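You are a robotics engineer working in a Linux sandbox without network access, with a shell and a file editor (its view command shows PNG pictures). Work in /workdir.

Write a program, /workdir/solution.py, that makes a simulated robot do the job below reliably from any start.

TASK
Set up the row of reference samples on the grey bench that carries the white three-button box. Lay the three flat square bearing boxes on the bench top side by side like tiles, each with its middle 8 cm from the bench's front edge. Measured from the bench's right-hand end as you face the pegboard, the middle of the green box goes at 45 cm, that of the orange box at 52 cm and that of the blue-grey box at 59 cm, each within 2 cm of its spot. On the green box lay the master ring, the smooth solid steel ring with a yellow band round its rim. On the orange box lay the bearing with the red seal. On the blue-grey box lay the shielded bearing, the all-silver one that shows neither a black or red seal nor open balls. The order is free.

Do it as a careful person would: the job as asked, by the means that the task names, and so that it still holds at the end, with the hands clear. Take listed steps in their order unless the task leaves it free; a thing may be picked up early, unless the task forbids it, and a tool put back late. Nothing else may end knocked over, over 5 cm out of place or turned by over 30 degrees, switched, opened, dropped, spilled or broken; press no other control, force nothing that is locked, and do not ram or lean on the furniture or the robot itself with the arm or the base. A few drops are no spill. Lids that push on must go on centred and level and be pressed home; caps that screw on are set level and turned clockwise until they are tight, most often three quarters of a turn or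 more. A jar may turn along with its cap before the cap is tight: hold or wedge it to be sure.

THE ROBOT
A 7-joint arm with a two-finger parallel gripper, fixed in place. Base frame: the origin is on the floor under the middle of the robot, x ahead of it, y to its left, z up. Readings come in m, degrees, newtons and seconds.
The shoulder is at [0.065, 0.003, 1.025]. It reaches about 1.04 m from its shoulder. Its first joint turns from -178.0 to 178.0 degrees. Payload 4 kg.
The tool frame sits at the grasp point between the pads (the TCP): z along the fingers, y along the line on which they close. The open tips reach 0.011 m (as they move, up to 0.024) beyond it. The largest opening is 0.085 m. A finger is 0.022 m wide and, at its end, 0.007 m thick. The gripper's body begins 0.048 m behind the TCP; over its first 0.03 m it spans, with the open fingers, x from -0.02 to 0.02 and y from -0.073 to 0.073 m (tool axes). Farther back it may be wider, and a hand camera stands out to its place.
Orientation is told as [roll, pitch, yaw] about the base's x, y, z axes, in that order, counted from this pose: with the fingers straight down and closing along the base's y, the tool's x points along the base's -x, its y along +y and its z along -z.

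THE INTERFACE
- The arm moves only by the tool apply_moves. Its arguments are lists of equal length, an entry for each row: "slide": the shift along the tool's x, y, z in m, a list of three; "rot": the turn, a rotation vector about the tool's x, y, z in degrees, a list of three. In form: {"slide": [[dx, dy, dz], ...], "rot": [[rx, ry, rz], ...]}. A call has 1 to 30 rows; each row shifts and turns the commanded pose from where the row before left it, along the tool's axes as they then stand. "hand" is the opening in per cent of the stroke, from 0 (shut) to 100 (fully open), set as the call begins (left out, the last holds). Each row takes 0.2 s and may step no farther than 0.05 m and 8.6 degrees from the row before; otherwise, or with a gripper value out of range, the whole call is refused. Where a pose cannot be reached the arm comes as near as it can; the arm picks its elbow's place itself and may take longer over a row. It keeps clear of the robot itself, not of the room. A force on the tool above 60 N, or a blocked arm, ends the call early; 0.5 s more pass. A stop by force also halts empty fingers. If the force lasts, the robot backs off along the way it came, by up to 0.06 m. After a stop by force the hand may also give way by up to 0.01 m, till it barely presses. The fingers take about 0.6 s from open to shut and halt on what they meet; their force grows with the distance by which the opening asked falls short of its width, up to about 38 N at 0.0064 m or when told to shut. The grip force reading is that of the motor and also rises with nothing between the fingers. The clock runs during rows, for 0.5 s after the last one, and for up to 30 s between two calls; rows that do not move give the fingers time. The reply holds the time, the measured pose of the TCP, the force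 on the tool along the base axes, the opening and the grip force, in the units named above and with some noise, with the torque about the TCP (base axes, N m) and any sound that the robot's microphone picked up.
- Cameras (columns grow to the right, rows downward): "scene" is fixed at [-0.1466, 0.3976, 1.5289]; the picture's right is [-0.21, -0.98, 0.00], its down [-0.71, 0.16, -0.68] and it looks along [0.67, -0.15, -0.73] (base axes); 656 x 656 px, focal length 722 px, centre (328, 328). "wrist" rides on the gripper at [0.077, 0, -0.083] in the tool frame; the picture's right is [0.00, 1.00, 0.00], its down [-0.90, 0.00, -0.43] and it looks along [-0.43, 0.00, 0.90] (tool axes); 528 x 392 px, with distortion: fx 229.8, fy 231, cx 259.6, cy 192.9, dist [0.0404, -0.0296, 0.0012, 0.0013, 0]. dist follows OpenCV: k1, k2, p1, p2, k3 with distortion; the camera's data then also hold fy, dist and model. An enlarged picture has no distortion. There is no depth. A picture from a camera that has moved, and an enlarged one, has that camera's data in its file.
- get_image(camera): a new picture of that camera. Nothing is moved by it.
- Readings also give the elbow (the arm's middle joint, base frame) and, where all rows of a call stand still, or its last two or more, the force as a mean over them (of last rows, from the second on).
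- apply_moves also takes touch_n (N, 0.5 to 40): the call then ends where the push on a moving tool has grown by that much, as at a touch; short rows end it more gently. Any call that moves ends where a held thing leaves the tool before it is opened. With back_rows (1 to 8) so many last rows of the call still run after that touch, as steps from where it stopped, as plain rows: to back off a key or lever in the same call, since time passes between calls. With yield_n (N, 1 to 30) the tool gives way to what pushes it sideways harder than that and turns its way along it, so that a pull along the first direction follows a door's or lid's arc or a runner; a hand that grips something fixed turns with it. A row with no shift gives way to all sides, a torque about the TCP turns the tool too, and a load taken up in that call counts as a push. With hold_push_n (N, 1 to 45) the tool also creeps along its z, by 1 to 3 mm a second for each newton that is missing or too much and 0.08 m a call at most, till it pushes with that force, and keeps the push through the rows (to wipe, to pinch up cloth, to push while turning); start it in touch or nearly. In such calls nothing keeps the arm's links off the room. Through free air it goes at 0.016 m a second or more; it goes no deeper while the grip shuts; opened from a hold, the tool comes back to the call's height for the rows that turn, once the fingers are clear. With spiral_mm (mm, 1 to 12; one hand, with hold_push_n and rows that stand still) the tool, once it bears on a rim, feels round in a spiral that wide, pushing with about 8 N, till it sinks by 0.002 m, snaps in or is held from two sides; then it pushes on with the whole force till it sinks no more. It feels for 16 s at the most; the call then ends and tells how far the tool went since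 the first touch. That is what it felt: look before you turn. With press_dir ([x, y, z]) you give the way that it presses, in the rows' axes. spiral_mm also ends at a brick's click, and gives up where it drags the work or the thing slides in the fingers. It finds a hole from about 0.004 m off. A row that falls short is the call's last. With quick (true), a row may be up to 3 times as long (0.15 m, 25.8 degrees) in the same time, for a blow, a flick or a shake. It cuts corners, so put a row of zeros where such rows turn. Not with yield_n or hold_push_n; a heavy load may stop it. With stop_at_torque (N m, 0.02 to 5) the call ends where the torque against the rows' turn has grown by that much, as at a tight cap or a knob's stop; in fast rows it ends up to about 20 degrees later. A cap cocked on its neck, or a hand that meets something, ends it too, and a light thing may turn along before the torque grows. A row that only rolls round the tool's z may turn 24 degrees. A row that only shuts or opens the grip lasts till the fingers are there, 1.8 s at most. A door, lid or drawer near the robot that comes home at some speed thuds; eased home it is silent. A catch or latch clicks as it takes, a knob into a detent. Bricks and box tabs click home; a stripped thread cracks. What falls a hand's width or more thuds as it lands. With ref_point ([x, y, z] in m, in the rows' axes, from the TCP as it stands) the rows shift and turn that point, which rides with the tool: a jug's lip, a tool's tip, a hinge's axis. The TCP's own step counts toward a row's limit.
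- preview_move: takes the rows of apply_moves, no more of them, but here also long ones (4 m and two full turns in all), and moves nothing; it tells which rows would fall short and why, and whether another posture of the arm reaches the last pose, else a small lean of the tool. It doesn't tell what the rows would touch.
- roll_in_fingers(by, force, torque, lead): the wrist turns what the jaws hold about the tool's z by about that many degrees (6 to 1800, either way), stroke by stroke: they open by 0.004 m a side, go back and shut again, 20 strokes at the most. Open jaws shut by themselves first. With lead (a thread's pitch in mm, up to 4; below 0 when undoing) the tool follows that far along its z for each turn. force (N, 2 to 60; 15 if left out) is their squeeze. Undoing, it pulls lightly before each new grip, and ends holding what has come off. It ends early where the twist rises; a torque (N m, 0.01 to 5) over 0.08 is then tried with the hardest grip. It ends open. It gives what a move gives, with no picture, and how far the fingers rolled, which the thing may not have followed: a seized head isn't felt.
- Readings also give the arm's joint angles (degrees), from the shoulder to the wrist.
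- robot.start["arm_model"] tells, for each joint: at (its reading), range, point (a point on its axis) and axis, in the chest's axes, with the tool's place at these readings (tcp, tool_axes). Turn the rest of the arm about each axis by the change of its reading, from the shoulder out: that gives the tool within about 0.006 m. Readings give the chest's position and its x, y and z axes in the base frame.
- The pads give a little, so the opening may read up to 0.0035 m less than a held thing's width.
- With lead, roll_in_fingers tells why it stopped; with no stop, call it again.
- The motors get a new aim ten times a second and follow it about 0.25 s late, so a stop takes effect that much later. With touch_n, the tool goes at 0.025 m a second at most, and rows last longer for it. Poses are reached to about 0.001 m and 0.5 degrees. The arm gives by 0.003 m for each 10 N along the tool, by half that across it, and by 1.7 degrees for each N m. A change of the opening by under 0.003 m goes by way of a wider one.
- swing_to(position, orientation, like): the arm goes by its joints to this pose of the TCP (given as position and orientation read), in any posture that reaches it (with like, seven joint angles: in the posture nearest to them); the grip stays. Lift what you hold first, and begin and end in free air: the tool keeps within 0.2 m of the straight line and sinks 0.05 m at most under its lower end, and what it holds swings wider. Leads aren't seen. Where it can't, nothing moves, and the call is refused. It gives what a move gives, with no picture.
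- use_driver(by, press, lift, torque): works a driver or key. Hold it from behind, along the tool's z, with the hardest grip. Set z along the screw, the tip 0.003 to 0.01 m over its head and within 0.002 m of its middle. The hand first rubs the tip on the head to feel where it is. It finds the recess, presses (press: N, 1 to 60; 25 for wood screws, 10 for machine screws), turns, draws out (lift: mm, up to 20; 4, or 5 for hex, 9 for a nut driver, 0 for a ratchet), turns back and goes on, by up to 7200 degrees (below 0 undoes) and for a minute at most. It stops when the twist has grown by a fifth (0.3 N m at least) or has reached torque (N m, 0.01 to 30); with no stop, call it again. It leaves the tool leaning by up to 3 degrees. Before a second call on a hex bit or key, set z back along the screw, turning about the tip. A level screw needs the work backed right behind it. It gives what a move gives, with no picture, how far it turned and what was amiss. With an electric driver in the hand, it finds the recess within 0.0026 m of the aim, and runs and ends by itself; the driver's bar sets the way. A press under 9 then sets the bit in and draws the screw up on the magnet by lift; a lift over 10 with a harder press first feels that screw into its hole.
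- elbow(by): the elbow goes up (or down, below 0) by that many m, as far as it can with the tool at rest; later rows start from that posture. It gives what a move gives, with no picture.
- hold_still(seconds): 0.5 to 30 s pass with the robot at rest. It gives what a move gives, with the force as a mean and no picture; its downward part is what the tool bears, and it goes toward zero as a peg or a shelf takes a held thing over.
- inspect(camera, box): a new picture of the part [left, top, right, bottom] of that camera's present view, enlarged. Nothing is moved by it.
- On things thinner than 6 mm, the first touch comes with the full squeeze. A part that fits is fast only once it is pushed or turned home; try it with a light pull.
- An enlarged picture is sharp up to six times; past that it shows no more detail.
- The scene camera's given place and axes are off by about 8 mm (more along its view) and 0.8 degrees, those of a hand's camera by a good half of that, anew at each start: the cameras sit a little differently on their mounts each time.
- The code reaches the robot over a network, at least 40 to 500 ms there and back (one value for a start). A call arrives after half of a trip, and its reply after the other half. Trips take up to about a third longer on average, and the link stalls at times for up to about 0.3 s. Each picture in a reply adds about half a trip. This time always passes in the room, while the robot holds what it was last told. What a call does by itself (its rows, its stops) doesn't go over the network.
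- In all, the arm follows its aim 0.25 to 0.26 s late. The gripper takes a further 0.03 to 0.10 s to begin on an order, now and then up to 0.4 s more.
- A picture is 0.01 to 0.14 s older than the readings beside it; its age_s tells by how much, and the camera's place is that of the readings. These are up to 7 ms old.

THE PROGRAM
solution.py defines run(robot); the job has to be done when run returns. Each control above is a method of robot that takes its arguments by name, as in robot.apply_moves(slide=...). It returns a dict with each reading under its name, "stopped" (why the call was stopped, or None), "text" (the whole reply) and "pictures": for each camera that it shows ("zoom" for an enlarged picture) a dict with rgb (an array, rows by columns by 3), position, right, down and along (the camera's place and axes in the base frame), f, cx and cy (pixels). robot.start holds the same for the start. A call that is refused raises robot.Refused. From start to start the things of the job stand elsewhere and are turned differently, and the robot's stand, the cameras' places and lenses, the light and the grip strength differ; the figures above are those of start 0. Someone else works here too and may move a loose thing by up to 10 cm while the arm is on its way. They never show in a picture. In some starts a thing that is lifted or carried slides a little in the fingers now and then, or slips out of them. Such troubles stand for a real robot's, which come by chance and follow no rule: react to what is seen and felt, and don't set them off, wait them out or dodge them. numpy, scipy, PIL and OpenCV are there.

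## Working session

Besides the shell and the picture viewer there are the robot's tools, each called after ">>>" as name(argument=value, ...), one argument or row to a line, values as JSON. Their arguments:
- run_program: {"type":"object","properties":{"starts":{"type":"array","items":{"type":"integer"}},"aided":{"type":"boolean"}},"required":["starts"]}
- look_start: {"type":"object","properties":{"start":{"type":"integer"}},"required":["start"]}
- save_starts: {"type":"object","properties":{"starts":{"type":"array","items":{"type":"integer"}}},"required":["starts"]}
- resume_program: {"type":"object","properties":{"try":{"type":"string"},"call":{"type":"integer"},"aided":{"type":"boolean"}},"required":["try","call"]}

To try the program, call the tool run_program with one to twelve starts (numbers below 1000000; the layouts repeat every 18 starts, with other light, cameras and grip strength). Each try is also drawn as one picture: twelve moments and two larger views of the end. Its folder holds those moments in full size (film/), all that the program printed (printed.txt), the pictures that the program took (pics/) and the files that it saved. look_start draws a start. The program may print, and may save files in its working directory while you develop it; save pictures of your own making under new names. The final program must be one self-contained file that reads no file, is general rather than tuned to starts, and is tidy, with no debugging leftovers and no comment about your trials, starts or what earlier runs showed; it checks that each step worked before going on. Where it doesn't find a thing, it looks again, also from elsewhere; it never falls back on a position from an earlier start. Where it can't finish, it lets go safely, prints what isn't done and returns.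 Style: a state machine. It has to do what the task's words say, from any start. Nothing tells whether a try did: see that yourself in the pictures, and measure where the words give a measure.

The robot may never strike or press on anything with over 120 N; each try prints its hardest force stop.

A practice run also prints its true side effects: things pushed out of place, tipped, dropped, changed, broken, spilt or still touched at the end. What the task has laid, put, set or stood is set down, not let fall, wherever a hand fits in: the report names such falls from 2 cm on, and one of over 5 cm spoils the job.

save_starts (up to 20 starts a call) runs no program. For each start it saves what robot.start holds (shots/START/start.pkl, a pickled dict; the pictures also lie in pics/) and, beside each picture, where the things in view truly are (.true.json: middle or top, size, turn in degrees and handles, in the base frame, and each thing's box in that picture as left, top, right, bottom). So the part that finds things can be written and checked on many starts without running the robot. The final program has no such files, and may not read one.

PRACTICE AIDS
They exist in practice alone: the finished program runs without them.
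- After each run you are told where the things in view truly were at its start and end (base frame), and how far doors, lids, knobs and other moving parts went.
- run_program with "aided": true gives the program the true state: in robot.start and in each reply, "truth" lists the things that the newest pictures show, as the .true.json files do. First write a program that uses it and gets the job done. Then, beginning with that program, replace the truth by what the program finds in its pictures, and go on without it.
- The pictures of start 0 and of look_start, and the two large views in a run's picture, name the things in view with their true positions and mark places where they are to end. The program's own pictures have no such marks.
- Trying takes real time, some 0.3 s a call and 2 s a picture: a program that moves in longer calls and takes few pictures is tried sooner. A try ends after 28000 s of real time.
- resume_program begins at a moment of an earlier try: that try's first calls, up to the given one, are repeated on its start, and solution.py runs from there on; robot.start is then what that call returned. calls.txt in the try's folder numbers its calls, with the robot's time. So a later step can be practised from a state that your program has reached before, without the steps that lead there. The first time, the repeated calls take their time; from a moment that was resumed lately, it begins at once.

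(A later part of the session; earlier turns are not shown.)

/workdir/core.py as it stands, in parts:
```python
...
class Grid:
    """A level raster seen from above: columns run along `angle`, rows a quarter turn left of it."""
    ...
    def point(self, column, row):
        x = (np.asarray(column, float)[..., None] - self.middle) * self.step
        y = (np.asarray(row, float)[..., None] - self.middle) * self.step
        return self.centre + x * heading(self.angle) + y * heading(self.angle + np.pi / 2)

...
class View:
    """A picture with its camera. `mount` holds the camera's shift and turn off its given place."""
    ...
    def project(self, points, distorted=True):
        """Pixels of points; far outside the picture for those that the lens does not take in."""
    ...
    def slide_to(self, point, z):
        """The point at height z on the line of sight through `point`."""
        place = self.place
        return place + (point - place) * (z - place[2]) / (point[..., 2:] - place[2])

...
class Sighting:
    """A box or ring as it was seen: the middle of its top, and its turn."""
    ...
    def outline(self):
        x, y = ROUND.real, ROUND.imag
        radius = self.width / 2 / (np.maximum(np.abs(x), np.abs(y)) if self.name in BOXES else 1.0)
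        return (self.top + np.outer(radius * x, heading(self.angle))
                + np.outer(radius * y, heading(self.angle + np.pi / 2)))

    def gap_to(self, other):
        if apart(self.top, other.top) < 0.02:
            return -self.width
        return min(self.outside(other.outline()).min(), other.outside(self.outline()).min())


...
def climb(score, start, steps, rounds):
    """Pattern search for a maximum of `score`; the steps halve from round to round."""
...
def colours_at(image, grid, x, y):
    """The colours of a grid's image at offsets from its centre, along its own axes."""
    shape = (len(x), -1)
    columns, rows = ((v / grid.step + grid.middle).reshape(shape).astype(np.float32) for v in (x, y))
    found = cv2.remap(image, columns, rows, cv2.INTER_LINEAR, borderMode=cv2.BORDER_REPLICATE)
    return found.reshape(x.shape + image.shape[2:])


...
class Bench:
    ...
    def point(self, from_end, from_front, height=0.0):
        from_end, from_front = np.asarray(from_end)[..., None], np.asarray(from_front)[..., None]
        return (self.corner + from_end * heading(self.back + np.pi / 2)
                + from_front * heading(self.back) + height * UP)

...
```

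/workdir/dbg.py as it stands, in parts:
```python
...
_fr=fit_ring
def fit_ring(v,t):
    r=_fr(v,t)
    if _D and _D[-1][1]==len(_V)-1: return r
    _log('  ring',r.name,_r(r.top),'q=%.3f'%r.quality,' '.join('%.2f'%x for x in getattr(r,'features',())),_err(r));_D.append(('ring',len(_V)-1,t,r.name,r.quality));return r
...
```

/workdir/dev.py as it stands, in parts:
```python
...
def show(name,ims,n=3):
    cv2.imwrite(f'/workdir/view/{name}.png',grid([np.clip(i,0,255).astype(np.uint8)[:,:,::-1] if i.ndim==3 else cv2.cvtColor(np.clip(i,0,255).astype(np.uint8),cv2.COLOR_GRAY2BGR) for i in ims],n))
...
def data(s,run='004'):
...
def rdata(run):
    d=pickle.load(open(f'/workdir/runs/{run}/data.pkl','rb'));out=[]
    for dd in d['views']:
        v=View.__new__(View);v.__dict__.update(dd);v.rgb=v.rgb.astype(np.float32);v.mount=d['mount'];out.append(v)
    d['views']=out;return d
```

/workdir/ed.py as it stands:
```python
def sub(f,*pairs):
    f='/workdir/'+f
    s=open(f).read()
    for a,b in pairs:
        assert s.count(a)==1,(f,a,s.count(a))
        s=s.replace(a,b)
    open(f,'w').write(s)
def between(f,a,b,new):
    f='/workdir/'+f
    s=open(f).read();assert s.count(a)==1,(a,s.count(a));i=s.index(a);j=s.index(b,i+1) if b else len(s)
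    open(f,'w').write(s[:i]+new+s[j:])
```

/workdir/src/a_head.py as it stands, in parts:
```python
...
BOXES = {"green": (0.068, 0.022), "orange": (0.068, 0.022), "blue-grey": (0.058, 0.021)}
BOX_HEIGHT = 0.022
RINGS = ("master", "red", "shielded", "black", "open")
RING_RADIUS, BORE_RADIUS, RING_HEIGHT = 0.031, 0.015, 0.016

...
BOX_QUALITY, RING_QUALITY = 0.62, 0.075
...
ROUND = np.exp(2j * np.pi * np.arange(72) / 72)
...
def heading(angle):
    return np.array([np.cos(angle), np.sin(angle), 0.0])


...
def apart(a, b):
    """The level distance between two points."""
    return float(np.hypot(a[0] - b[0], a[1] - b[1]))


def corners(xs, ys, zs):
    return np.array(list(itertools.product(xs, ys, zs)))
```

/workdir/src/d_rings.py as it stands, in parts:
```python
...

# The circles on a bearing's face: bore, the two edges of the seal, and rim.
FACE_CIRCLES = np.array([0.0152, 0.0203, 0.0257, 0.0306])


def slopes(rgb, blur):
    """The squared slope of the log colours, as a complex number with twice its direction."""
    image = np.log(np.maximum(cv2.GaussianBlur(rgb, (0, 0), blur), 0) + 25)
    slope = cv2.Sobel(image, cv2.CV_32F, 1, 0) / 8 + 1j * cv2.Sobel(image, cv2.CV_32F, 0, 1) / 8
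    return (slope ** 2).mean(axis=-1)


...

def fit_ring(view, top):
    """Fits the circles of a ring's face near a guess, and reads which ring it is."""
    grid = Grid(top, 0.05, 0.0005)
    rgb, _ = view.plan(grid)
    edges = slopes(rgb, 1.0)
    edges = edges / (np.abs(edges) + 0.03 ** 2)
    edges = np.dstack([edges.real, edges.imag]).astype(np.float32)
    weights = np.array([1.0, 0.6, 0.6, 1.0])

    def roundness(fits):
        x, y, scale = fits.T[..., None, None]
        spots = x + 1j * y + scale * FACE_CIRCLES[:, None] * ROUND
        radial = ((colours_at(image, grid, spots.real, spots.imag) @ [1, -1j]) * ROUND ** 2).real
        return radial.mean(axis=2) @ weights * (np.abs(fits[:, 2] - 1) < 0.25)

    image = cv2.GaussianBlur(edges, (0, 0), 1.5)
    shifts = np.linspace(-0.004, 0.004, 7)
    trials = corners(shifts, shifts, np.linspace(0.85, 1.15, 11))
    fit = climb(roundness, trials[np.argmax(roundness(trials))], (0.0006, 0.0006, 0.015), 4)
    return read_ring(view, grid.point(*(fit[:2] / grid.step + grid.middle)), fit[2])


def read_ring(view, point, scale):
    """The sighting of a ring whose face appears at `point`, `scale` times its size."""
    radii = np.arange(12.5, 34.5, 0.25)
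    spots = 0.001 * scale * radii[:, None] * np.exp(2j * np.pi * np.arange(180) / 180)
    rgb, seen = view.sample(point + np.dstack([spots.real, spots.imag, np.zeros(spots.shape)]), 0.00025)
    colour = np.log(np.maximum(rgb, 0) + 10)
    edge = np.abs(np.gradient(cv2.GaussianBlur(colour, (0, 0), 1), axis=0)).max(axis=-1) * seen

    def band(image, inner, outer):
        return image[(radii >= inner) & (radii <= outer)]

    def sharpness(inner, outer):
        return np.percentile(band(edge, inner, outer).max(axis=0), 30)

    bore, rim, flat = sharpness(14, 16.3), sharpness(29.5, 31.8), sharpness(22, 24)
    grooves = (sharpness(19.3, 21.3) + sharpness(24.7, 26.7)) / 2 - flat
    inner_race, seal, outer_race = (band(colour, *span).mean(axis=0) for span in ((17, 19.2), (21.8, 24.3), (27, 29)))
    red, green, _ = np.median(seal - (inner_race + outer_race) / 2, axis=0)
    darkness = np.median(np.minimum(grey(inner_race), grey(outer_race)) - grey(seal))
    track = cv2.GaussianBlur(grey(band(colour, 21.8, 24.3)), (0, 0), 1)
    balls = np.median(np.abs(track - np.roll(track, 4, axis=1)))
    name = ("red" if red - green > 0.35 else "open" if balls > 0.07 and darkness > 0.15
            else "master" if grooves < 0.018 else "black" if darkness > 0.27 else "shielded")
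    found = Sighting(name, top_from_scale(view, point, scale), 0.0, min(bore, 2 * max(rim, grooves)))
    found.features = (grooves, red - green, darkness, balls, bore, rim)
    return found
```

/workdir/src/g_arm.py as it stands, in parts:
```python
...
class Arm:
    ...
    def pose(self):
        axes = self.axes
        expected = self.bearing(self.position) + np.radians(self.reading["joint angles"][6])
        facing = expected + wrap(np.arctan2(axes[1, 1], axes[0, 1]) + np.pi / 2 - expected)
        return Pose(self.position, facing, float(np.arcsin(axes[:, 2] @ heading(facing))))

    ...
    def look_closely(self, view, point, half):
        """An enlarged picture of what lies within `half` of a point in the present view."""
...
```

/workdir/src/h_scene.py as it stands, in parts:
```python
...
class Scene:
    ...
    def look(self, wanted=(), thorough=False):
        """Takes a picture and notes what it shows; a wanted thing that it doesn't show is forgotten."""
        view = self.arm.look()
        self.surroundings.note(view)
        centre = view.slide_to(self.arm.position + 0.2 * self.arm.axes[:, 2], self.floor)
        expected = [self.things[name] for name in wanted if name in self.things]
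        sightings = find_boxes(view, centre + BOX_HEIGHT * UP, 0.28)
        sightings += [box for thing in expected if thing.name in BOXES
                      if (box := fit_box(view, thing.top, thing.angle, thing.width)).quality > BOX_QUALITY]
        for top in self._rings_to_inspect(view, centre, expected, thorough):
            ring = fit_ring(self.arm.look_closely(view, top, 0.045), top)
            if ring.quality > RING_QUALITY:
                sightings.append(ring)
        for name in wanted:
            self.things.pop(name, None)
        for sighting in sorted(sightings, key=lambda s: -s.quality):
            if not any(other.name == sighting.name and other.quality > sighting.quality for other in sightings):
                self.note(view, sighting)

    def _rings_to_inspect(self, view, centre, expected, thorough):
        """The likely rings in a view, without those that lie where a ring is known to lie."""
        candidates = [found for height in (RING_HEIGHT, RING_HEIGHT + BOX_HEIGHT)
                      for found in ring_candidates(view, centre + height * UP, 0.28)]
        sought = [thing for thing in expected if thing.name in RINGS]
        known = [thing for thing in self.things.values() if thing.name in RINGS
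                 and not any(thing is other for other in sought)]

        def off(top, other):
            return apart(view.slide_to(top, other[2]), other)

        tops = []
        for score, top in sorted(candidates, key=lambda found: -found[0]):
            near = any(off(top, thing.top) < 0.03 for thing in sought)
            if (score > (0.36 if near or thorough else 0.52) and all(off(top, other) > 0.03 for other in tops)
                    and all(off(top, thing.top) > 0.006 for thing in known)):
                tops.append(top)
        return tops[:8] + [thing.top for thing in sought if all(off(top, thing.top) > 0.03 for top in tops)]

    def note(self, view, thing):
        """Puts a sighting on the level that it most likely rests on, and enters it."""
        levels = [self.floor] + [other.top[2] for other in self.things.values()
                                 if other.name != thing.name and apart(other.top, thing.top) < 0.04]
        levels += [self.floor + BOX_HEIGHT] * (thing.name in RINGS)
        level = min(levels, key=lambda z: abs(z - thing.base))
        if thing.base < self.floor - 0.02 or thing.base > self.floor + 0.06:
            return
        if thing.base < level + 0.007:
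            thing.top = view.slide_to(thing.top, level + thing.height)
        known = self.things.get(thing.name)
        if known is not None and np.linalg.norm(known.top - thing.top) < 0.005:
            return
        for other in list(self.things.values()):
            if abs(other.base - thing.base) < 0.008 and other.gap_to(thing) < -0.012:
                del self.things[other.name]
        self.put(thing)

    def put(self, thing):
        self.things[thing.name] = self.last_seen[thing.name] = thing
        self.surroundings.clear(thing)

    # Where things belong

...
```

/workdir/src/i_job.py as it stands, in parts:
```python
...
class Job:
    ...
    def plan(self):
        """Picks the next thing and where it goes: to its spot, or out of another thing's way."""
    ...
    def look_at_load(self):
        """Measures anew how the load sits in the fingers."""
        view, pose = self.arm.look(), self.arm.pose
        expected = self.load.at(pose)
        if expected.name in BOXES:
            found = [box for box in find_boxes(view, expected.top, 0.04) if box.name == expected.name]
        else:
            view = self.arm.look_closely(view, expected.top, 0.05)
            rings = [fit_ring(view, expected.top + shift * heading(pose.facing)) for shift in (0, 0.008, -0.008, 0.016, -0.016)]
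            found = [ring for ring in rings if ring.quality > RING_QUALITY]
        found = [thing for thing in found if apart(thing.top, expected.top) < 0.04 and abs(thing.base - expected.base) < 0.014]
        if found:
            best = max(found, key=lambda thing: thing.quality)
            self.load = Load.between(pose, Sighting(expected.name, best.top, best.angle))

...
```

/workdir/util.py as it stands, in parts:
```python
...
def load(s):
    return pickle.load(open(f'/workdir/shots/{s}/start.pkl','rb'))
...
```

```bash
cd /workdir && cat > lg.sh <<'EOF'
#!/bin/bash
# lg.sh run from-pattern nlines
grep -v -E "view [0-9]|STATE plan|rows=[0-9]+ touch=None hand=None.*j7=-?[0-9]+ $" /workdir/runs/$1/log.txt | grep -A$3 -m1 -E "$2" | head -$3 | sed -E 's/apply_moves //; s/touch=None //; s/hand=None //; s/ tilt=0//; s/ q=1.00//' | cut -c1-${4:-170}
EOF
chmod +x lg.sh; echo == 1; ./lg.sh 006_start1 "STATE carry green" 14 230; ./lg.sh 006_start1 "STATE carry orange" 10 230; ./lg.sh 006_start1 "STATE approach shielded" 16; echo == 4; ./lg.sh 006_start4 "STATE carry blue" 10 230; echo == 2;  ./lg.sh 006_start2 "STATE approach red" 44
```

```text
== 1
STATE carry green green s=447.0 d=80.0 h=22.0 a=0.0
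  route n=2 lift=30
   #49 t=101.4 rows=22 touch=10 pos=[303.4, 496.5, 852.9] F=[-0.2, 1.1, -1.2] w=0.0 j7=82 STOP stopped in row 6: the held thing left the tool; the commanded pose is now the measured one
STATE recover green 
   #51 t=105.7 rows=3 hand=100 pos=[303.5, 496.8, 930.5] F=[-0.1, -0.2, 0.1] w=85.2 j7=80 
  put green s=792.5 d=169.3 h=22.0 a=0.1 q=0.89 err=[-0.5, 0.5, -0.0] yaw=0.0
STATE approach green green s=447.0 d=80.0 h=22.0 a=0.0
  grasp green facing=90 lean=0 open=85 gap=34.9
   #53 t=108.9 rows=7 hand=100 pos=[289.2, 517.0, 893.2] F=[-0.2, 0.1, -0.1] w=85.2 j7=62 
  put green s=793.0 d=169.0 h=22.0 a=0.1 q=0.89 err=[-1.0, 0.6, -0.0] yaw=0.0
  grasp green facing=90 lean=0 open=85 gap=34.9
STATE pick green 
   #56 t=111.7 rows=1 hand=100 pos=[288.7, 518.3, 892.9] F=[0.4, -0.2, -0.3] w=85.2 j7=62 
   #57 t=115.2 rows=8 touch=4 pos=[290.2, 517.0, 818.3] F=[-0.2, -0.1, 0.0] w=85.2 j7=61 
STATE carry orange orange s=520.0 d=80.0 h=22.0 a=0.0
  route n=2 lift=30
   #78 t=152.3 rows=15 pos=[418.6, 262.3, 850.3] F=[-0.2, -0.4, 1.0] w=0.0 j7=87 STOP stopped in row 15: the held thing left the tool; the commanded pose is now the measured one
STATE recover orange 
   #80 t=156.4 rows=3 hand=100 pos=[418.6, 262.1, 930.1] F=[-0.7, -0.2, 0.8] w=85.3 j7=90 
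  ring red [591.2, 212.4, 814.5] q=0.166 0.22 0.94 0.12 0.01 0.17 0.14 err=[0.2, 0.4, -1.5]
  put orange s=536.3 d=91.2 h=22.0 a=-0.4 q=0.88 err=[-0.9, -0.1, -0.0] yaw=-0.5
STATE approach orange orange s=520.0 d=80.0 h=22.0 a=0.0
  grasp orange facing=90 lean=0 open=85 gap=27.5
   #83 t=159.5 rows=6 hand=100 pos=[414.8, 280.5, 893.3] F=[-0.3, 0.1, -0.7] w=85.3 j7=86 
STATE approach shielded shielded s=590.7 d=79.3 h=37.0 a=0.0
  grasp shielded facing=90 lean=0 open=80 gap=43.0
   #153 t=261.8 rows=11 hand=94 pos=[560.6, 457.5, 916.8] F=[0.0, 0.1, 0.5] w=80.4 j7=86 
  ring shielded [586.3, 467.4, 814.7] q=0.250 0.15 -0.01 0.05 0.01 0.25 0.10 err=[-0.7, 0.4, -1.3]
  put shielded s=548.2 d=343.9 h=16.0 a=0.0 q=0.25 err=[-1.3, 0.7, -0.0]
STATE approach shielded shielded s=590.7 d=79.3 h=37.0 a=0.0
  grasp shielded facing=105 lean=-10 open=80 gap=25.0
   #156 t=265.0 rows=7 hand=94 pos=[584.7, 468.9, 897.2] F=[-0.6, 0.0, 0.1] w=80.4 j7=98 
  ring shielded [586.0, 467.2, 815.2] q=0.227 0.15 -0.00 0.06 0.01 0.23 0.11 err=[-1.0, 0.2, -0.8]
  put shielded s=548.1 d=343.6 h=16.0 a=0.0 q=0.23 err=[-1.4, 0.4, -0.0]
  grasp shielded facing=105 lean=-10 open=80 gap=25.0
STATE pick shielded 
   #159 t=267.1 rows=1 hand=94 pos=[583.6, 468.7, 897.0] F=[-0.5, 0.1, -0.1] w=80.4 j7=99 
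   #160 t=270.7 rows=8 touch=4 pos=[582.8, 468.2, 822.8] F=[-0.1, -0.2, 0.2] w=80.4 j7=95 
   #161 t=272.2 rows=3 hand=0.0 pos=[582.8, 468.6, 823.1] F=[0.3, -0.8, 0.2] w=61.5 j7=95 
  ring shielded [586.2, 466.6, 815.6] q=0.154 0.13 -0.01 -0.00 0.02 0.15 0.02 err=[-0.8, 0.6, -0.4]
== 4
STATE carry blue-grey blue-grey s=590.0 d=80.0 h=21.0 a=0.0
  route n=2 lift=30
   #78 t=154.7 rows=11 pos=[418.3, 279.1, 850.9] F=[-0.6, 0.0, 0.2] w=0.0 j7=88 STOP stopped in row 10: the held thing left the tool; the commanded pose is now the measured one
STATE recover blue-grey 
   #80 t=158.8 rows=3 hand=100 pos=[418.2, 278.7, 929.8] F=[0.3, 0.7, 0.4] w=85.0 j7=90 
  ring master [581.2, 423.8, 837.3] q=0.018 0.01 -0.02 -0.09 0.02 0.02 0.03 err=[170.2, -155.2, 21.3]
  ring master [307.5, 32.9, 834.9] q=0.006 0.00 0.00 -0.01 0.01 0.01 0.00 err=[-103.5, -546.1, 18.9]
  put blue-grey s=566.4 d=149.8 h=21.0 a=-0.4 q=0.85 err=[0.0, -0.9, 0.5] yaw=0.5
STATE approach blue-grey blue-grey s=590.0 d=80.0 h=21.0 a=0.0
  grasp blue-grey facing=-0 lean=0 open=76 gap=23.5
== 2
STATE approach red red s=519.5 d=79.3 h=38.0 a=0.0
  grasp red facing=-90 lean=0 open=80 gap=28.3
   #119 t=233.7 rows=8 hand=94 pos=[549.1, 258.4, 896.0] F=[0.1, 0.2, 0.6] w=80.4 j7=-62 
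  ring red [543.9, 261.6, 792.9] q=0.045 0.09 0.50 0.01 0.01 0.05 0.10 err=[-5.1, 4.6, -23.1]
STATE search red 
   #122 t=239.2 rows=16 hand=100 pos=[548.1, 257.9, 968.7] F=[0.0, -0.7, 0.4] w=84.9 j7=16 
  ring red [548.5, 256.5, 813.4] q=0.164 0.25 0.79 0.68 0.00 0.16 0.09 err=[-0.5, -0.5, -2.6]
  put red s=375.6 d=169.1 h=16.0 a=0.0 q=0.16 err=[0.1, 0.1, 0.1]
STATE approach red red s=519.5 d=79.3 h=38.0 a=0.0
  grasp red facing=-90 lean=0 open=80 gap=27.0
   #125 t=244.8 rows=16 hand=94 pos=[549.4, 258.0, 895.6] F=[0.5, -0.5, 0.0] w=80.7 j7=-63 
  ring red [543.5, 262.2, 792.2] q=0.043 0.09 0.51 -0.00 0.01 0.04 0.10 err=[-5.5, 5.2, -23.8]
STATE search red 
   #128 t=250.2 rows=16 hand=100 pos=[549.2, 255.6, 970.9] F=[-0.1, 0.2, 0.5] w=85.2 j7=16 
  ring red [548.8, 256.7, 813.9] q=0.160 0.26 0.80 0.68 0.00 0.16 0.09 err=[-0.2, -0.3, -2.1]
  put red s=375.5 d=169.3 h=16.0 a=0.0 q=0.16 err=[0.3, 0.3, 0.1]
STATE approach red red s=519.5 d=79.3 h=38.0 a=0.0
  grasp red facing=90 lean=0 open=80 gap=25.0
   #131 t=256.1 rows=16 hand=94 pos=[549.1, 257.9, 894.7] F=[-0.5, -0.2, 0.0] w=80.4 j7=94 
  ring red [548.4, 256.4, 814.0] q=0.181 0.27 0.89 0.64 0.01 0.18 0.05 err=[-0.6, -0.6, -2.0]
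  put red s=376.6 d=168.0 h=16.0 a=0.0 q=0.18 err=[-1.3, 0.1, 0.1]
  grasp red facing=75 lean=0 open=80 gap=13.0
STATE pick red 
   #134 t=259.9 rows=6 hand=94 pos=[548.5, 257.5, 897.0] F=[0.5, 0.0, -0.2] w=80.4 j7=81 
   #137 t=265.3 rows=8 touch=4 pos=[547.0, 256.2, 819.9] F=[0.6, -0.9, -0.1] w=80.4 j7=80 
   #138 t=266.8 rows=3 hand=0.0 pos=[547.3, 256.4, 820.0] F=[0.3, -0.1, 0.3] w=62.0 j7=79 
  ring red [547.3, 254.5, 812.8] q=0.130 0.23 0.89 0.65 0.03 0.13 0.01 err=[-0.7, -1.5, -3.2]
  load [-1.6, -0.9, 7.2] twist -29.6 err=[-0.7, -1.5, -3.2]
STATE carry red red s=519.5 d=79.3 h=38.0 a=0.0
  route n=2 lift=34
  route n=2 lift=34
STATE set_down red 
  ring red [384.6, 294.3, 850.4] q=0.065 0.25 0.89 0.48 0.02 0.06 0.05 err=[-0.4, -0.7, -1.6]
  load [-1.6, -0.9, 7.2] twist -29.6 err=[0.3, -1.2, -2.4]
   #148 t=280.3 rows=21 touch=3 pos=[382.9, 297.3, 843.0] F=[-0.3, 0.2, -2.2] w=61.8 j7=74 STOP stopped in row 9: the force on the tool changed by as much as was asked; t
STATE release red 
   #149 t=281.8 rows=3 hand=92 pos=[382.9, 297.3, 843.0] F=[-0.1, -0.3, 0.1] w=77.9 j7=74 
  put red s=519.7 d=78.7 h=35.7 a=0.0 err=[0.5, -1.5, -2.2]
  ring red [382.7, 296.6, 836.0] q=0.165 0.33 0.89 0.71 0.01 0.16 0.12 err=[-0.3, -0.4, -2.0]
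  put red s=522.1 d=79.0 h=38.0 a=0.0 q=0.16 err=[-1.1, 0.4, 0.1]
STATE approach shielded shielded s=588.6 d=81.1 h=37.0 a=0.0
  grasp shielded facing=105 lean=-10 open=80 gap=26.5
   #153 t=289.3 rows=12 hand=94 pos=[548.3, 505.2, 896.8] F=[0.0, -0.2, 0.6] w=80.2 j7=94 
  ring shielded [549.3, 503.4, 813.3] q=0.173 0.13 -0.01 0.12 0.01 0.17 0.04 err=[0.3, -0.6, -2.7]
```

```bash
cd /workdir && echo == 5; ./lg.sh 006_start5 "STATE approach red" 95 140 | grep -v "grasp "; 
```

```text
== 5
STATE approach red red s=520.3 d=80.9 h=38.0 a=0.0
   #107 t=244.5 rows=7 hand=94 pos=[515.8, 244.1, 895.4] F=[1.2, -0.2, -0.1] w=81.1 j7=-43 
  ring red [516.1, 243.1, 815.1] q=0.256 0.39 0.88 0.44 0.01 0.26 0.13 err=[0.1, 0.1, -0.9]
  put red s=439.3 d=186.4 h=16.0 a=0.0 q=0.26 err=[0.5, -0.1, -0.0]
STATE pick red 
   #110 t=248.3 rows=1 hand=94 pos=[516.9, 242.9, 895.3] F=[0.6, -0.2, -0.6] w=81.1 j7=-43 
   #111 t=252.3 rows=8 touch=4 pos=[515.9, 243.5, 820.6] F=[-0.1, -0.5, 0.7] w=81.1 j7=-40 
   #112 t=254.2 rows=3 hand=0.0 pos=[515.5, 243.0, 820.6] F=[-0.7, 0.2, -0.1] w=61.5 j7=-40 
  ring red [515.3, 242.3, 815.2] q=0.165 0.30 0.77 0.46 0.04 0.17 0.04 err=[-0.7, -0.7, -0.8]
  load [0.2, 0.7, 5.4] twist 29.9 err=[-0.7, -0.7, -0.8]
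STATE carry red red s=520.3 d=80.9 h=38.0 a=0.0
  route n=2 lift=34
  route n=2 lift=34
STATE set_down red 
  ring red [385.0, 225.1, 850.5] q=0.075 0.33 0.84 0.14 0.03 0.08 0.03 err=[0.0, -0.9, -0.5]
  load [5.0, -0.1, -4.0] twist 44.9 err=[3.4, -4.1, 8.4]
   #122 t=270.0 rows=26 touch=3 pos=[380.3, 229.7, 842.9] F=[0.1, 0.3, -2.1] w=61.5 j7=-58 STOP stopped in row 9: the force on the tool chan
STATE carry red red s=530.0 d=200.0 h=16.0 a=0.0
  route n=2 lift=38
STATE set_down red 
  ring red [458.0, 319.2, 845.0] q=0.078 0.25 0.84 0.17 0.03 0.08 0.03 err=[0.0, -0.8, -0.0]
  load [0.4, 0.5, 4.8] twist -45.0 err=[0.0, -0.8, -0.0]
   #129 t=283.9 rows=18 touch=3 pos=[462.2, 317.8, 820.8] F=[-0.8, 0.2, -1.6] w=61.5 j7=-63 STOP stopped in row 17: the force on the tool ch
STATE release red 
   #130 t=285.6 rows=3 hand=92 pos=[462.4, 317.9, 821.0] F=[-0.3, -0.6, 0.3] w=78.1 j7=-63 
  put red s=530.2 d=200.3 h=16.0 a=0.0 err=[0.1, -0.9, -0.0]
  ring red [462.4, 317.5, 815.4] q=0.277 0.35 0.87 0.39 0.01 0.28 0.08 err=[0.4, -0.5, -0.6]
  ring shielded [558.5, 424.1, 815.3] q=0.200 0.17 -0.01 0.09 0.01 0.20 0.08 err=[0.5, 0.1, -0.7]
  put red s=529.9 d=200.8 h=16.0 a=0.0 q=0.28 err=[0.7, -0.7, -0.0]
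STATE approach red red s=520.3 d=80.9 h=38.0 a=0.0
   #135 t=293.1 rows=1 hand=94 pos=[462.3, 317.5, 894.9] F=[0.3, 0.4, 1.0] w=80.4 j7=-66 
  ring red [462.4, 317.6, 815.1] q=0.278 0.35 0.88 0.39 0.01 0.28 0.07 err=[0.4, -0.4, -0.9]
  ring shielded [558.6, 424.5, 814.8] q=0.195 0.18 -0.01 0.10 0.01 0.19 0.08 err=[0.6, 0.5, -1.2]
  put red s=529.8 d=200.8 h=16.0 a=0.0 q=0.28 err=[0.7, -0.8, -0.0]
STATE pick red 
   #139 t=300.1 rows=8 touch=4 pos=[462.9, 316.3, 820.9] F=[0.0, 0.3, -0.5] w=80.4 j7=-63 
   #140 t=302.0 rows=3 hand=0.0 pos=[463.0, 316.6, 821.3] F=[0.8, 0.0, 0.2] w=61.5 j7=-64 
  ring red [461.6, 317.5, 815.0] q=0.141 0.26 0.87 0.30 0.03 0.14 0.03 err=[-0.4, -0.5, -1.0]
  load [-1.6, 0.3, 6.3] twist 45.0 err=[-0.4, -0.5, -1.0]
STATE carry red red s=520.3 d=80.9 h=38.0 a=0.0
  route n=2 lift=34
  route n=2 lift=34
STATE set_down red 
  ring red [385.9, 225.8, 850.9] q=0.085 0.32 0.87 0.27 0.03 0.08 0.05 err=[-0.1, -0.2, -0.1]
  load [3.9, 0.2, -3.3] twist 44.8 err=[3.3, -3.8, 9.1]
   #150 t=316.9 rows=25 touch=3 pos=[382.4, 228.4, 843.3] F=[1.2, -0.2, -2.6] w=61.5 j7=-59 STOP stopped in row 8: the force on the tool cha
STATE carry red red s=520.0 d=200.0 h=16.0 a=0.0
  route n=2 lift=38
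STATE set_down red 
  ring red [464.4, 313.3, 844.1] q=0.078 0.26 0.88 0.26 0.04 0.08 0.04 err=[0.4, 0.3, -0.9]
  load [-1.1, 0.2, 5.7] twist 44.8 err=[0.4, 0.3, -0.9]
   #157 t=330.4 rows=17 touch=3 pos=[470.7, 309.5, 821.3] F=[0.1, 0.5, -2.2] w=61.5 j7=-63 STOP stopped in row 16: the force on the tool cha
STATE release red 
   #158 t=332.2 rows=3 hand=92 pos=[470.7, 309.5, 821.3] F=[0.2, 0.4, 0.1] w=78.0 j7=-63 
  put red s=519.9 d=200.8 h=15.6 a=0.0 err=[-0.2, 0.1, -0.4]
  ring red [470.2, 310.1, 815.4] q=0.278 0.36 0.86 0.37 0.01 0.28 0.08 err=[0.2, 0.1, -0.6]
  ring shielded [556.9, 404.0, 832.4] q=0.146 0.07 -0.01 -0.01 0.02 0.17 0.02 err=[-1.1, -20.0, 16.4]
  put red s=519.2 d=201.0 h=16.0 a=0.0 q=0.28 err=[0.4, -0.1, -0.0]
  put shielded s=521.5 d=324.0 h=38.0 a=0.0 q=0.15 err=[-2.1, -25.6, 22.0]
STATE approach red red s=520.3 d=80.9 h=38.0 a=0.0
   #163 t=339.8 rows=1 hand=94 pos=[470.1, 309.4, 895.3] F=[0.5, -0.1, 0.3] w=80.1 j7=-66 
  ring red [470.0, 310.2, 815.4] q=0.273 0.37 0.87 0.39 0.01 0.27 0.07 err=[0.0, 0.2, -0.6]
  put red s=519.4 d=201.0 h=16.0 a=0.0 q=0.27 err=[0.2, 0.0, -0.0]
STATE pick red 
   #166 t=346.5 rows=8 touch=4 pos=[470.6, 310.1, 819.3] F=[-0.6, 0.4, -0.1] w=80.1 j7=-63 
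   #167 t=348.2 rows=3 hand=0.0 pos=[470.6, 310.1, 819.5] F=[-0.1, -1.0, 0.0] w=61.5 j7=-63 
  ring red [469.8, 310.5, 815.2] q=0.137 0.26 0.86 0.25 0.03 0.14 0.03 err=[-0.2, -0.5, -0.8]
  load [-0.9, 0.2, 4.3] twist 44.8 err=[-0.2, -0.5, -0.8]
STATE carry red red s=520.3 d=80.9 h=38.0 a=0.0
  route n=2 lift=34
  route n=2 lift=34
STATE set_down red 
  ring red [383.9, 224.2, 849.9] q=0.087 0.33 0.86 0.26 0.03 0.09 0.04 err=[-0.1, -0.8, -0.1]
  load [-0.6, 0.2, 4.2] twist 44.8 err=[-0.1, -0.8, -0.1]
   #177 t=363.5 rows=20 touch=3 pos=[386.1, 225.4, 841.8] F=[0.1, 0.6, -2.3] w=61.5 j7=-59 STOP stopped in row 8: the force on the tool chan
STATE release red 
   #178 t=365.2 rows=3 hand=92 pos=[386.2, 225.4, 841.9] F=[-0.1, 0.3, -0.1] w=78.1 j7=-59 
  put red s=519.5 d=81.5 h=37.6 a=0.0 err=[-0.4, -0.3, -0.4]
  ring red [385.7, 225.7, 837.6] q=0.208 0.36 0.89 0.42 0.01 0.21 0.17 err=[-0.3, -0.3, -0.4]
  put red s=519.3 d=81.6 h=38.0 a=0.0 q=0.21 err=[-0.2, -0.4, -0.0]
STATE approach shielded shielded s=589.5 d=80.3 h=37.0 a=0.0
   #182 t=373.7 rows=11 hand=94 pos=[555.7, 398.2, 916.7] F=[-0.2, 0.7, 0.5] w=80.1 j7=-73 
  ring shielded [558.6, 424.6, 814.6] q=0.247 0.12 -0.02 0.01 0.01 0.28 0.08 err=[0.6, 0.6, -1.4]
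  put shielded s=537.4 d=344.4 h=16.0 a=0.0 q=0.25 err=[1.0, 0.0, -0.0]
STATE approach shielded shielded s=589.5 d=80.3 h=37.0 a=0.0
   #185 t=377.5 rows=1 hand=94 pos=[559.9, 424.0, 895.8] F=[0.2, -0.1, 0.6] w=80.1 j7=-75 
  ring shielded [558.1, 424.5, 813.8] q=0.268 0.13 -0.03 0.03 0.01 0.28 0.06 err=[0.1, 0.5, -2.2]
```

```bash
cd /workdir && cat > mkset.py <<'EOF'
from dev import *
import re
items=[]
for run in sorted(glob.glob('runs/00[5-9]_*')+glob.glob('runs/0[1-9][0-9]_*')):
    if not os.path.exists(run+'/data.pkl'): continue
    d=rdata(run[5:]);F={}
    for _,i,t,n,q in d['fits']: F.setdefault(i,t)
    state=''
    for l in open(run+'/log.txt'):
        if l.startswith('STATE'): state=l.split()[1]
        if l.startswith('  view'): i=int(l.split()[1])
        m=re.match(r'  ring (\w+) (\[.*?\]) q=(\S+).*?(err=(\[.*?\]))?( tilt=\d+)?\s*$',l)
        if m and i in F:
            top=np.array(eval(m[2]))/1000;err=np.array(eval(m[5]))/1000 if m[5] else None
            v=d['views'][i]
            if err is not None and np.linalg.norm(err)<.035: true,name=top-err,m[1]
            elif m[1] in('open','black') and float(m[3])>.1: true,name=v.slide_to(top,.816),m[1]
            elif float(m[3])<.07: true,name=None,'none'
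            else: continue
            items.append((run[5:],i,state,{**v.__dict__,'rgb':v.rgb.astype(np.uint8)},F[i],true,name))
pickle.dump(items,open('view/ringset.pkl','wb'));print(len(items))
EOF
python mkset.py
cat > t15.py <<'EOF'
from dev import *
items=pickle.load(open('view/ringset.pkl','rb'))
E={};t0=time.time();bad=[]
rng=np.random.default_rng(0)
for run,i,state,dd,guess,true,name in items:
    v=View.__new__(View);v.__dict__.update(dd);v.rgb=v.rgb.astype(np.float32)
    held=state in('pick','set_down')and v.tool[2]<.07
    r=fit_ring(v,guess+(rng.uniform(-1,1,3)*[.003,.003,.003] if held else 0))
    if true is None:
        E.setdefault('none',[]).append((0,r.quality));
        if r.quality>.07 and .78<r.base<.86: bad.append((run,i,'FALSE',r.name,round(r.quality,2),np.round(r.top,3)))
        continue
    e=(r.top-true)*1000
    E.setdefault('held' if held else 'free',[]).append((np.linalg.norm(e),r.quality))
    if np.linalg.norm(e)>6 or r.name!=name: bad.append((run,i,state,name,r.name,np.round(e),round(r.quality,2)))
for k,v in E.items():
    v=np.array(v);print(k,len(v),'err',np.round(np.percentile(v[:,0],[50,90,100]),1),'q',np.round(np.percentile(v[:,1],[0,5,20,50,100]),3))
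for b in bad[:25]: print(*b)
print(len(bad),'%.3f s each'%((time.time()-t0)/len(items)))
EOF
python t15.py
python - <<'EOF'
import sys;sys.path.insert(0,'/workdir')
from ed import *
sub('src/d_rings.py',("""# The circles on a bearing's face: bore, the two edges of the seal, and rim.
FACE_CIRCLES = np.array([0.0152, 0.0203, 0.0257, 0.0306])
""","""# Circles on a bearing's face, and how much an edge on each speaks for a fit: the bore, the two
# sides of the seal and the rim have one, the flat bands between them have none.
FACE_CIRCLES = np.array([0.0152, 0.0178, 0.0203, 0.023, 0.0257, 0.0282, 0.0306])
FACE_WEIGHTS = np.array([1.0, -0.8, 0.6, -0.4, 0.6, -0.8, 1.0])
"""))
between('src/d_rings.py','def fit_ring(','def read_ring','''def fit_ring(view, top, leeway=0.005):
    """Fits the circles of a ring's face near a guess, and reads which ring it is."""
    grid = Grid(top, 0.04 + leeway, 0.0005)
    rgb, seen = view.plan(grid)
    edges = slopes(rgb, 1.0)
    edges = edges / (np.abs(edges) + 0.04 ** 2) * seen
    sharp = np.dstack([edges.real, edges.imag]).astype(np.float32)

    def roundness(fits, image=sharp):
        x, y, scale = fits.T[..., None, None]
        spots = x + 1j * y + scale * FACE_CIRCLES[:, None] * ROUND
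        radial = ((colours_at(image, grid, spots.real, spots.imag) @ [1, -1j]) * ROUND ** 2).real
        return radial.mean(axis=2) @ FACE_WEIGHTS * (np.abs(fits[:, 2] - 1) < 0.25)

    blurred, shifts = cv2.GaussianBlur(sharp, (0, 0), 1.2), np.arange(-leeway, leeway + 0.0001, 0.00125)
    fits = []
    for scale in np.linspace(0.85, 1.15, 9):
        trials = corners(shifts, shifts, (scale,))
        fits.append(climb(roundness, trials[np.argmax(roundness(trials, blurred))], (0.0005, 0.0005, 0.012), 2))
    fit = climb(roundness, fits[np.argmax(roundness(np.array(fits)))], (0.00015, 0.00015, 0.004), 2)
    return read_ring(view, grid.point(*(fit[:2] / grid.step + grid.middle)), fit[2])


''')
EOF
python t15.py
```

```text
257
free 184 err [ 1.4  3.  25.9] q [0.    0.122 0.17  0.222 0.474]
held 64 err [ 1.2  2.1 15.5] q [0.007 0.01  0.073 0.121 0.381]
none 9 err [0. 0. 0.] q [0.006 0.006 0.006 0.012 0.08 ]
005_start0 48 set_down red shielded [ -8.   7. -11.] 0.06
006_start1 37 approach shielded shielded [-19.  -7.  16.] 0.15
006_start17 38 set_down master master [ 5. -6.  5.] 0.01
006_start2 37 approach shielded shielded [-1. -6. -2.] 0.01
006_start2 52 approach red red [ -5.   5. -23.] 0.05
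006_start2 56 approach red red [ -5.   5. -24.] 0.04
006_start2 71 pick shielded master [-5.  5.  4.] 0.01
006_start5 40 set_down master master [ 6. -6.  3.] 0.01
006_start5 67 release shielded shielded [ -1. -20.  16.] 0.15
9 0.017 s each
free 184 err [ 1.3  3.1 27.9] q [0.    0.13  0.17  0.221 0.464]
held 64 err [1.2 2.2 4. ] q [0.011 0.038 0.079 0.125 0.383]
none 9 err [0. 0. 0.] q [0.005 0.006 0.006 0.007 0.079]
006_start2 37 approach shielded shielded [ -4. -22.  17.] 0.07
006_start2 77 release master master [ 3. -4. -5.] 0.07
006_start3 61 release open black [ 2.  1. -1.] 0.16
006_start5 67 release shielded shielded [ -5. -18.  16.] 0.11
006_start6 15 search open black [ 1. -0.  1.] 0.22
5 0.032 s each
```

```bash
cd /workdir && cat > t16.py <<'EOF'
from dev import *
items=pickle.load(open('view/ringset.pkl','rb'))
ims=[]
for run,i,state,dd,guess,true,name in items:
    v=View.__new__(View);v.__dict__.update(dd);v.rgb=v.rgb.astype(np.float32)
    r=fit_ring(v,guess)
    if true is None and r.quality<.04: continue
    if true is None or np.linalg.norm(r.top-true)>.006 or r.name!=name or r.quality<.075:
        im=np.ascontiguousarray(np.clip(v.rgb,0,255).astype(np.uint8))
        for p in v.project(r.outline()): cv2.circle(im,tuple(int(x) for x in p),2,(0,255,0),-1)
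        cv2.circle(im,tuple(int(x) for x in v.project(guess)),5,(255,0,255),-1)
        im=cv2.resize(im,None,fx=.5,fy=.5,interpolation=cv2.INTER_AREA)
        cv2.putText(im,'%s %d %s %s %.2f'%(run[2:],i,name[:3],r.name[:3],r.quality),(1,11),0,.4,(255,255,0),1)
        cv2.putText(im,' '.join('%.2f'%x for x in r.features),(1,25),0,.4,(255,255,0),1);ims.append(im)
show('fits',ims[:25],5);print(len(ims))
EOF
python t16.py
```

```text
18
```

View /workdir/view/fits.png

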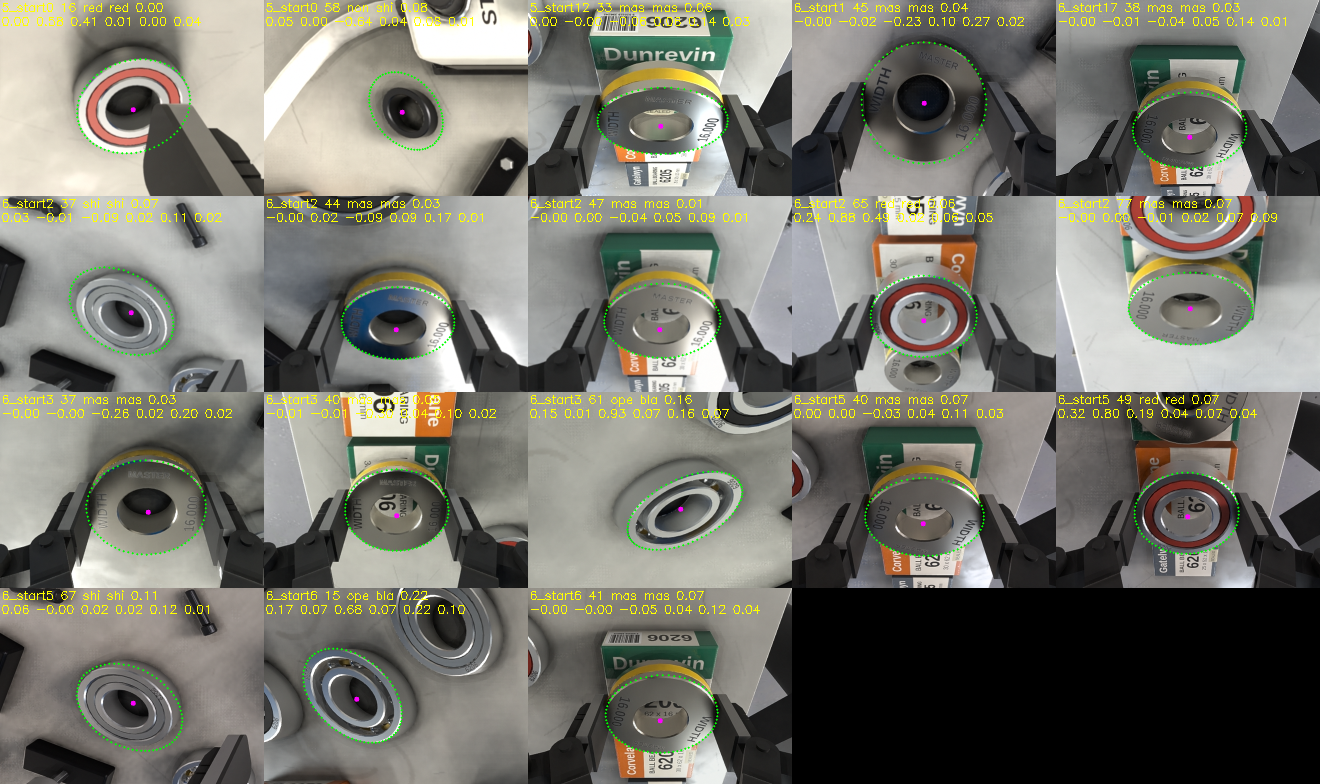

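```bash
cd /workdir && python - <<'EOF'
import sys;sys.path.insert(0,'/workdir')
from ed import *
sub('src/d_rings.py',("leeway=0.005","leeway=0.01"),
("""    edge = np.abs(np.gradient(cv2.GaussianBlur(colour, (0, 0), 1), axis=0)).max(axis=-1) * seen
""","""    edge = np.abs(np.gradient(cv2.GaussianBlur(colour, (0, 0), 1), axis=0)).max(axis=-1)
    in_view = seen[radii < 32].all(axis=0)
    if in_view.mean() < 0.55:
        return Sighting("other", point, quality=0.0)
"""),
("return image[(radii >= inner) & (radii <= outer)]","return image[(radii >= inner) & (radii <= outer)][:, in_view]"),
("grooves = (sharpness(19.3, 21.3) + sharpness(24.7, 26.7)) / 2 - flat","grooves = min(sharpness(19.3, 21.3), sharpness(24.7, 26.7)) - flat"),
("""    name = ("red" if red - green > 0.35 else "open" if balls > 0.07 and darkness > 0.15
            else "master" if grooves < 0.018 else "black" if darkness > 0.27 else "shielded")
""","""    open_or_black = darkness > 0.27 or darkness > 0.15 and balls > 0.06
    name = "red" if red - green > 0.35 else "other" if open_or_black else "master" if grooves < 0.015 else "shielded"
"""),
("min(bore, 2 * max(rim, grooves))","min(bore, 2.5 * max(rim, grooves))"))
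sub('src/a_head.py',('RINGS = ("master", "red", "shielded", "black", "open")\n',''),("RING_RADIUS, BORE_RADIUS, RING_HEIGHT = 0.031, 0.015, 0.016","RING_RADIUS, RING_HEIGHT = 0.031, 0.016"))
sub('src/h_scene.py',
("""        for sighting in sorted(sightings, key=lambda s: -s.quality):
            if not any(other.name == sighting.name and other.quality > sighting.quality for other in sightings):
                self.note(view, sighting)
""","""        noted = set()
        for sighting in sorted(sightings, key=lambda sighting: -sighting.quality):
            if sighting.name not in noted and self.note(view, sighting):
                noted.add(sighting.name)
"""),
("if thing.name in RINGS]\n        known = [thing for thing in self.things.values() if thing.name in RINGS","if thing.name not in BOXES]\n        known = [thing for thing in self.things.values() if thing.name not in BOXES"))
between('src/h_scene.py','    def note(self, view, thing):','    def put(self','''    def note(self, view, thing):
        """Puts a sighting on the level that it most likely rests on and enters it, unless it is absurd."""
        if not -0.015 < thing.base - self.floor < 0.05:
            return False
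        if thing.name == "other":
            others = [name for name in self.last_seen if name.startswith("other")]
            same = [name for name in others if apart(self.last_seen[name].top, thing.top) < 0.03]
            thing.name = same[0] if same else f"other {len(others)}"
        levels = [self.floor] + [other.top[2] for other in self.things.values()
                                 if other.name != thing.name and apart(other.top, thing.top) < 0.04]
        levels += [self.floor + BOX_HEIGHT] * (thing.name not in BOXES)
        level = min(levels, key=lambda z: abs(z - thing.base))
        if thing.base < level + 0.007:
            thing.top = view.slide_to(thing.top, level + thing.height)
        known = self.things.get(thing.name)
        if known is None or np.linalg.norm(known.top - thing.top) > 0.005:
            for other in list(self.things.values()):
                if abs(other.base - thing.base) < 0.008 and other.gap_to(thing) < -0.012:
                    del self.things[other.name]
            self.put(thing)
        return True

''')
sub('src/i_job.py',
("""            view = self.arm.look_closely(view, expected.top, 0.05)
            rings = [fit_ring(view, expected.top + shift * heading(pose.facing)) for shift in (0, 0.008, -0.008, 0.016, -0.016)]
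            found = [ring for ring in rings if ring.quality > RING_QUALITY]
""","""            ring = fit_ring(self.arm.look_closely(view, expected.top, 0.05), expected.top, leeway=0.02)
            found = [ring] if ring.quality > 0.6 * RING_QUALITY else []
"""))
sub('dbg.py',("def fit_ring(v,t):\n    r=_fr(v,t)","def fit_ring(v,t,**k):\n    r=_fr(v,t,**k)"))
sub('t15.py',("if held else 0))","if held else 0),.02 if held else .01)\n    name={'open':'other','black':'other'}.get(name,name)\n    if true is not None and r.quality>.04: FE.setdefault((name,held),[]).append(r.features)"),("E={};","E={};FE={};"))
sub('mkset.py',("in('open','black')","in('open','black','other')"))
EOF
cat >> t15.py <<'EOF'
np.set_printoptions(precision=3,suppress=True,linewidth=150)
print('grooves red dark balls bore rim')
for k,v in sorted(FE.items()): print(k,len(v),np.min(v,0),np.max(v,0))
EOF
python t15.py
```

```text
free 184 err [1.3 3.  7.3] q [0.072 0.143 0.18  0.224 0.464]
held 64 err [1.2 2.2 4. ] q [0.061 0.071 0.089 0.127 0.336]
none 9 err [0. 0. 0.] q [0.007 0.007 0.008 0.008 0.189]
006_start2 71 pick shielded master [ 1. -1. -3.] 0.09
006_start2 77 release master master [ 3. -4. -5.] 0.07
006_start3 55 pick shielded master [ 0. -1. -1.] 0.14
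006_start4 31 FALSE shielded 0.19 [0.617 0.438 0.815]
4 0.090 s each
grooves red dark balls bore rim
('master', False) 43 [-0.005 -0.003 -0.198  0.008  0.072  0.039] [0.001 0.132 0.004 0.064 0.464 0.286]
('master', True) 18 [-0.005 -0.009 -0.25   0.019  0.078  0.046] [ 0.     0.178 -0.021  0.112  0.336  0.388]
('other', False) 33 [ 0.095 -0.007  0.371  0.01   0.141  0.043] [0.443 0.191 1.224 0.196 0.326 0.165]
('red', False) 54 [0.126 0.54  0.076 0.004 0.106 0.028] [0.569 0.946 0.791 0.015 0.341 0.226]
('red', True) 24 [0.141 0.673 0.095 0.013 0.061 0.012] [0.37  0.912 0.729 0.044 0.193 0.134]
('shielded', False) 54 [ 0.052 -0.03  -0.125  0.005  0.142  0.031] [0.195 0.001 0.199 0.018 0.312 0.13 ]
('shielded', True) 22 [-0.022 -0.015 -0.204  0.014  0.079  0.028] [0.297 0.043 0.175 0.048 0.323 0.184]
```

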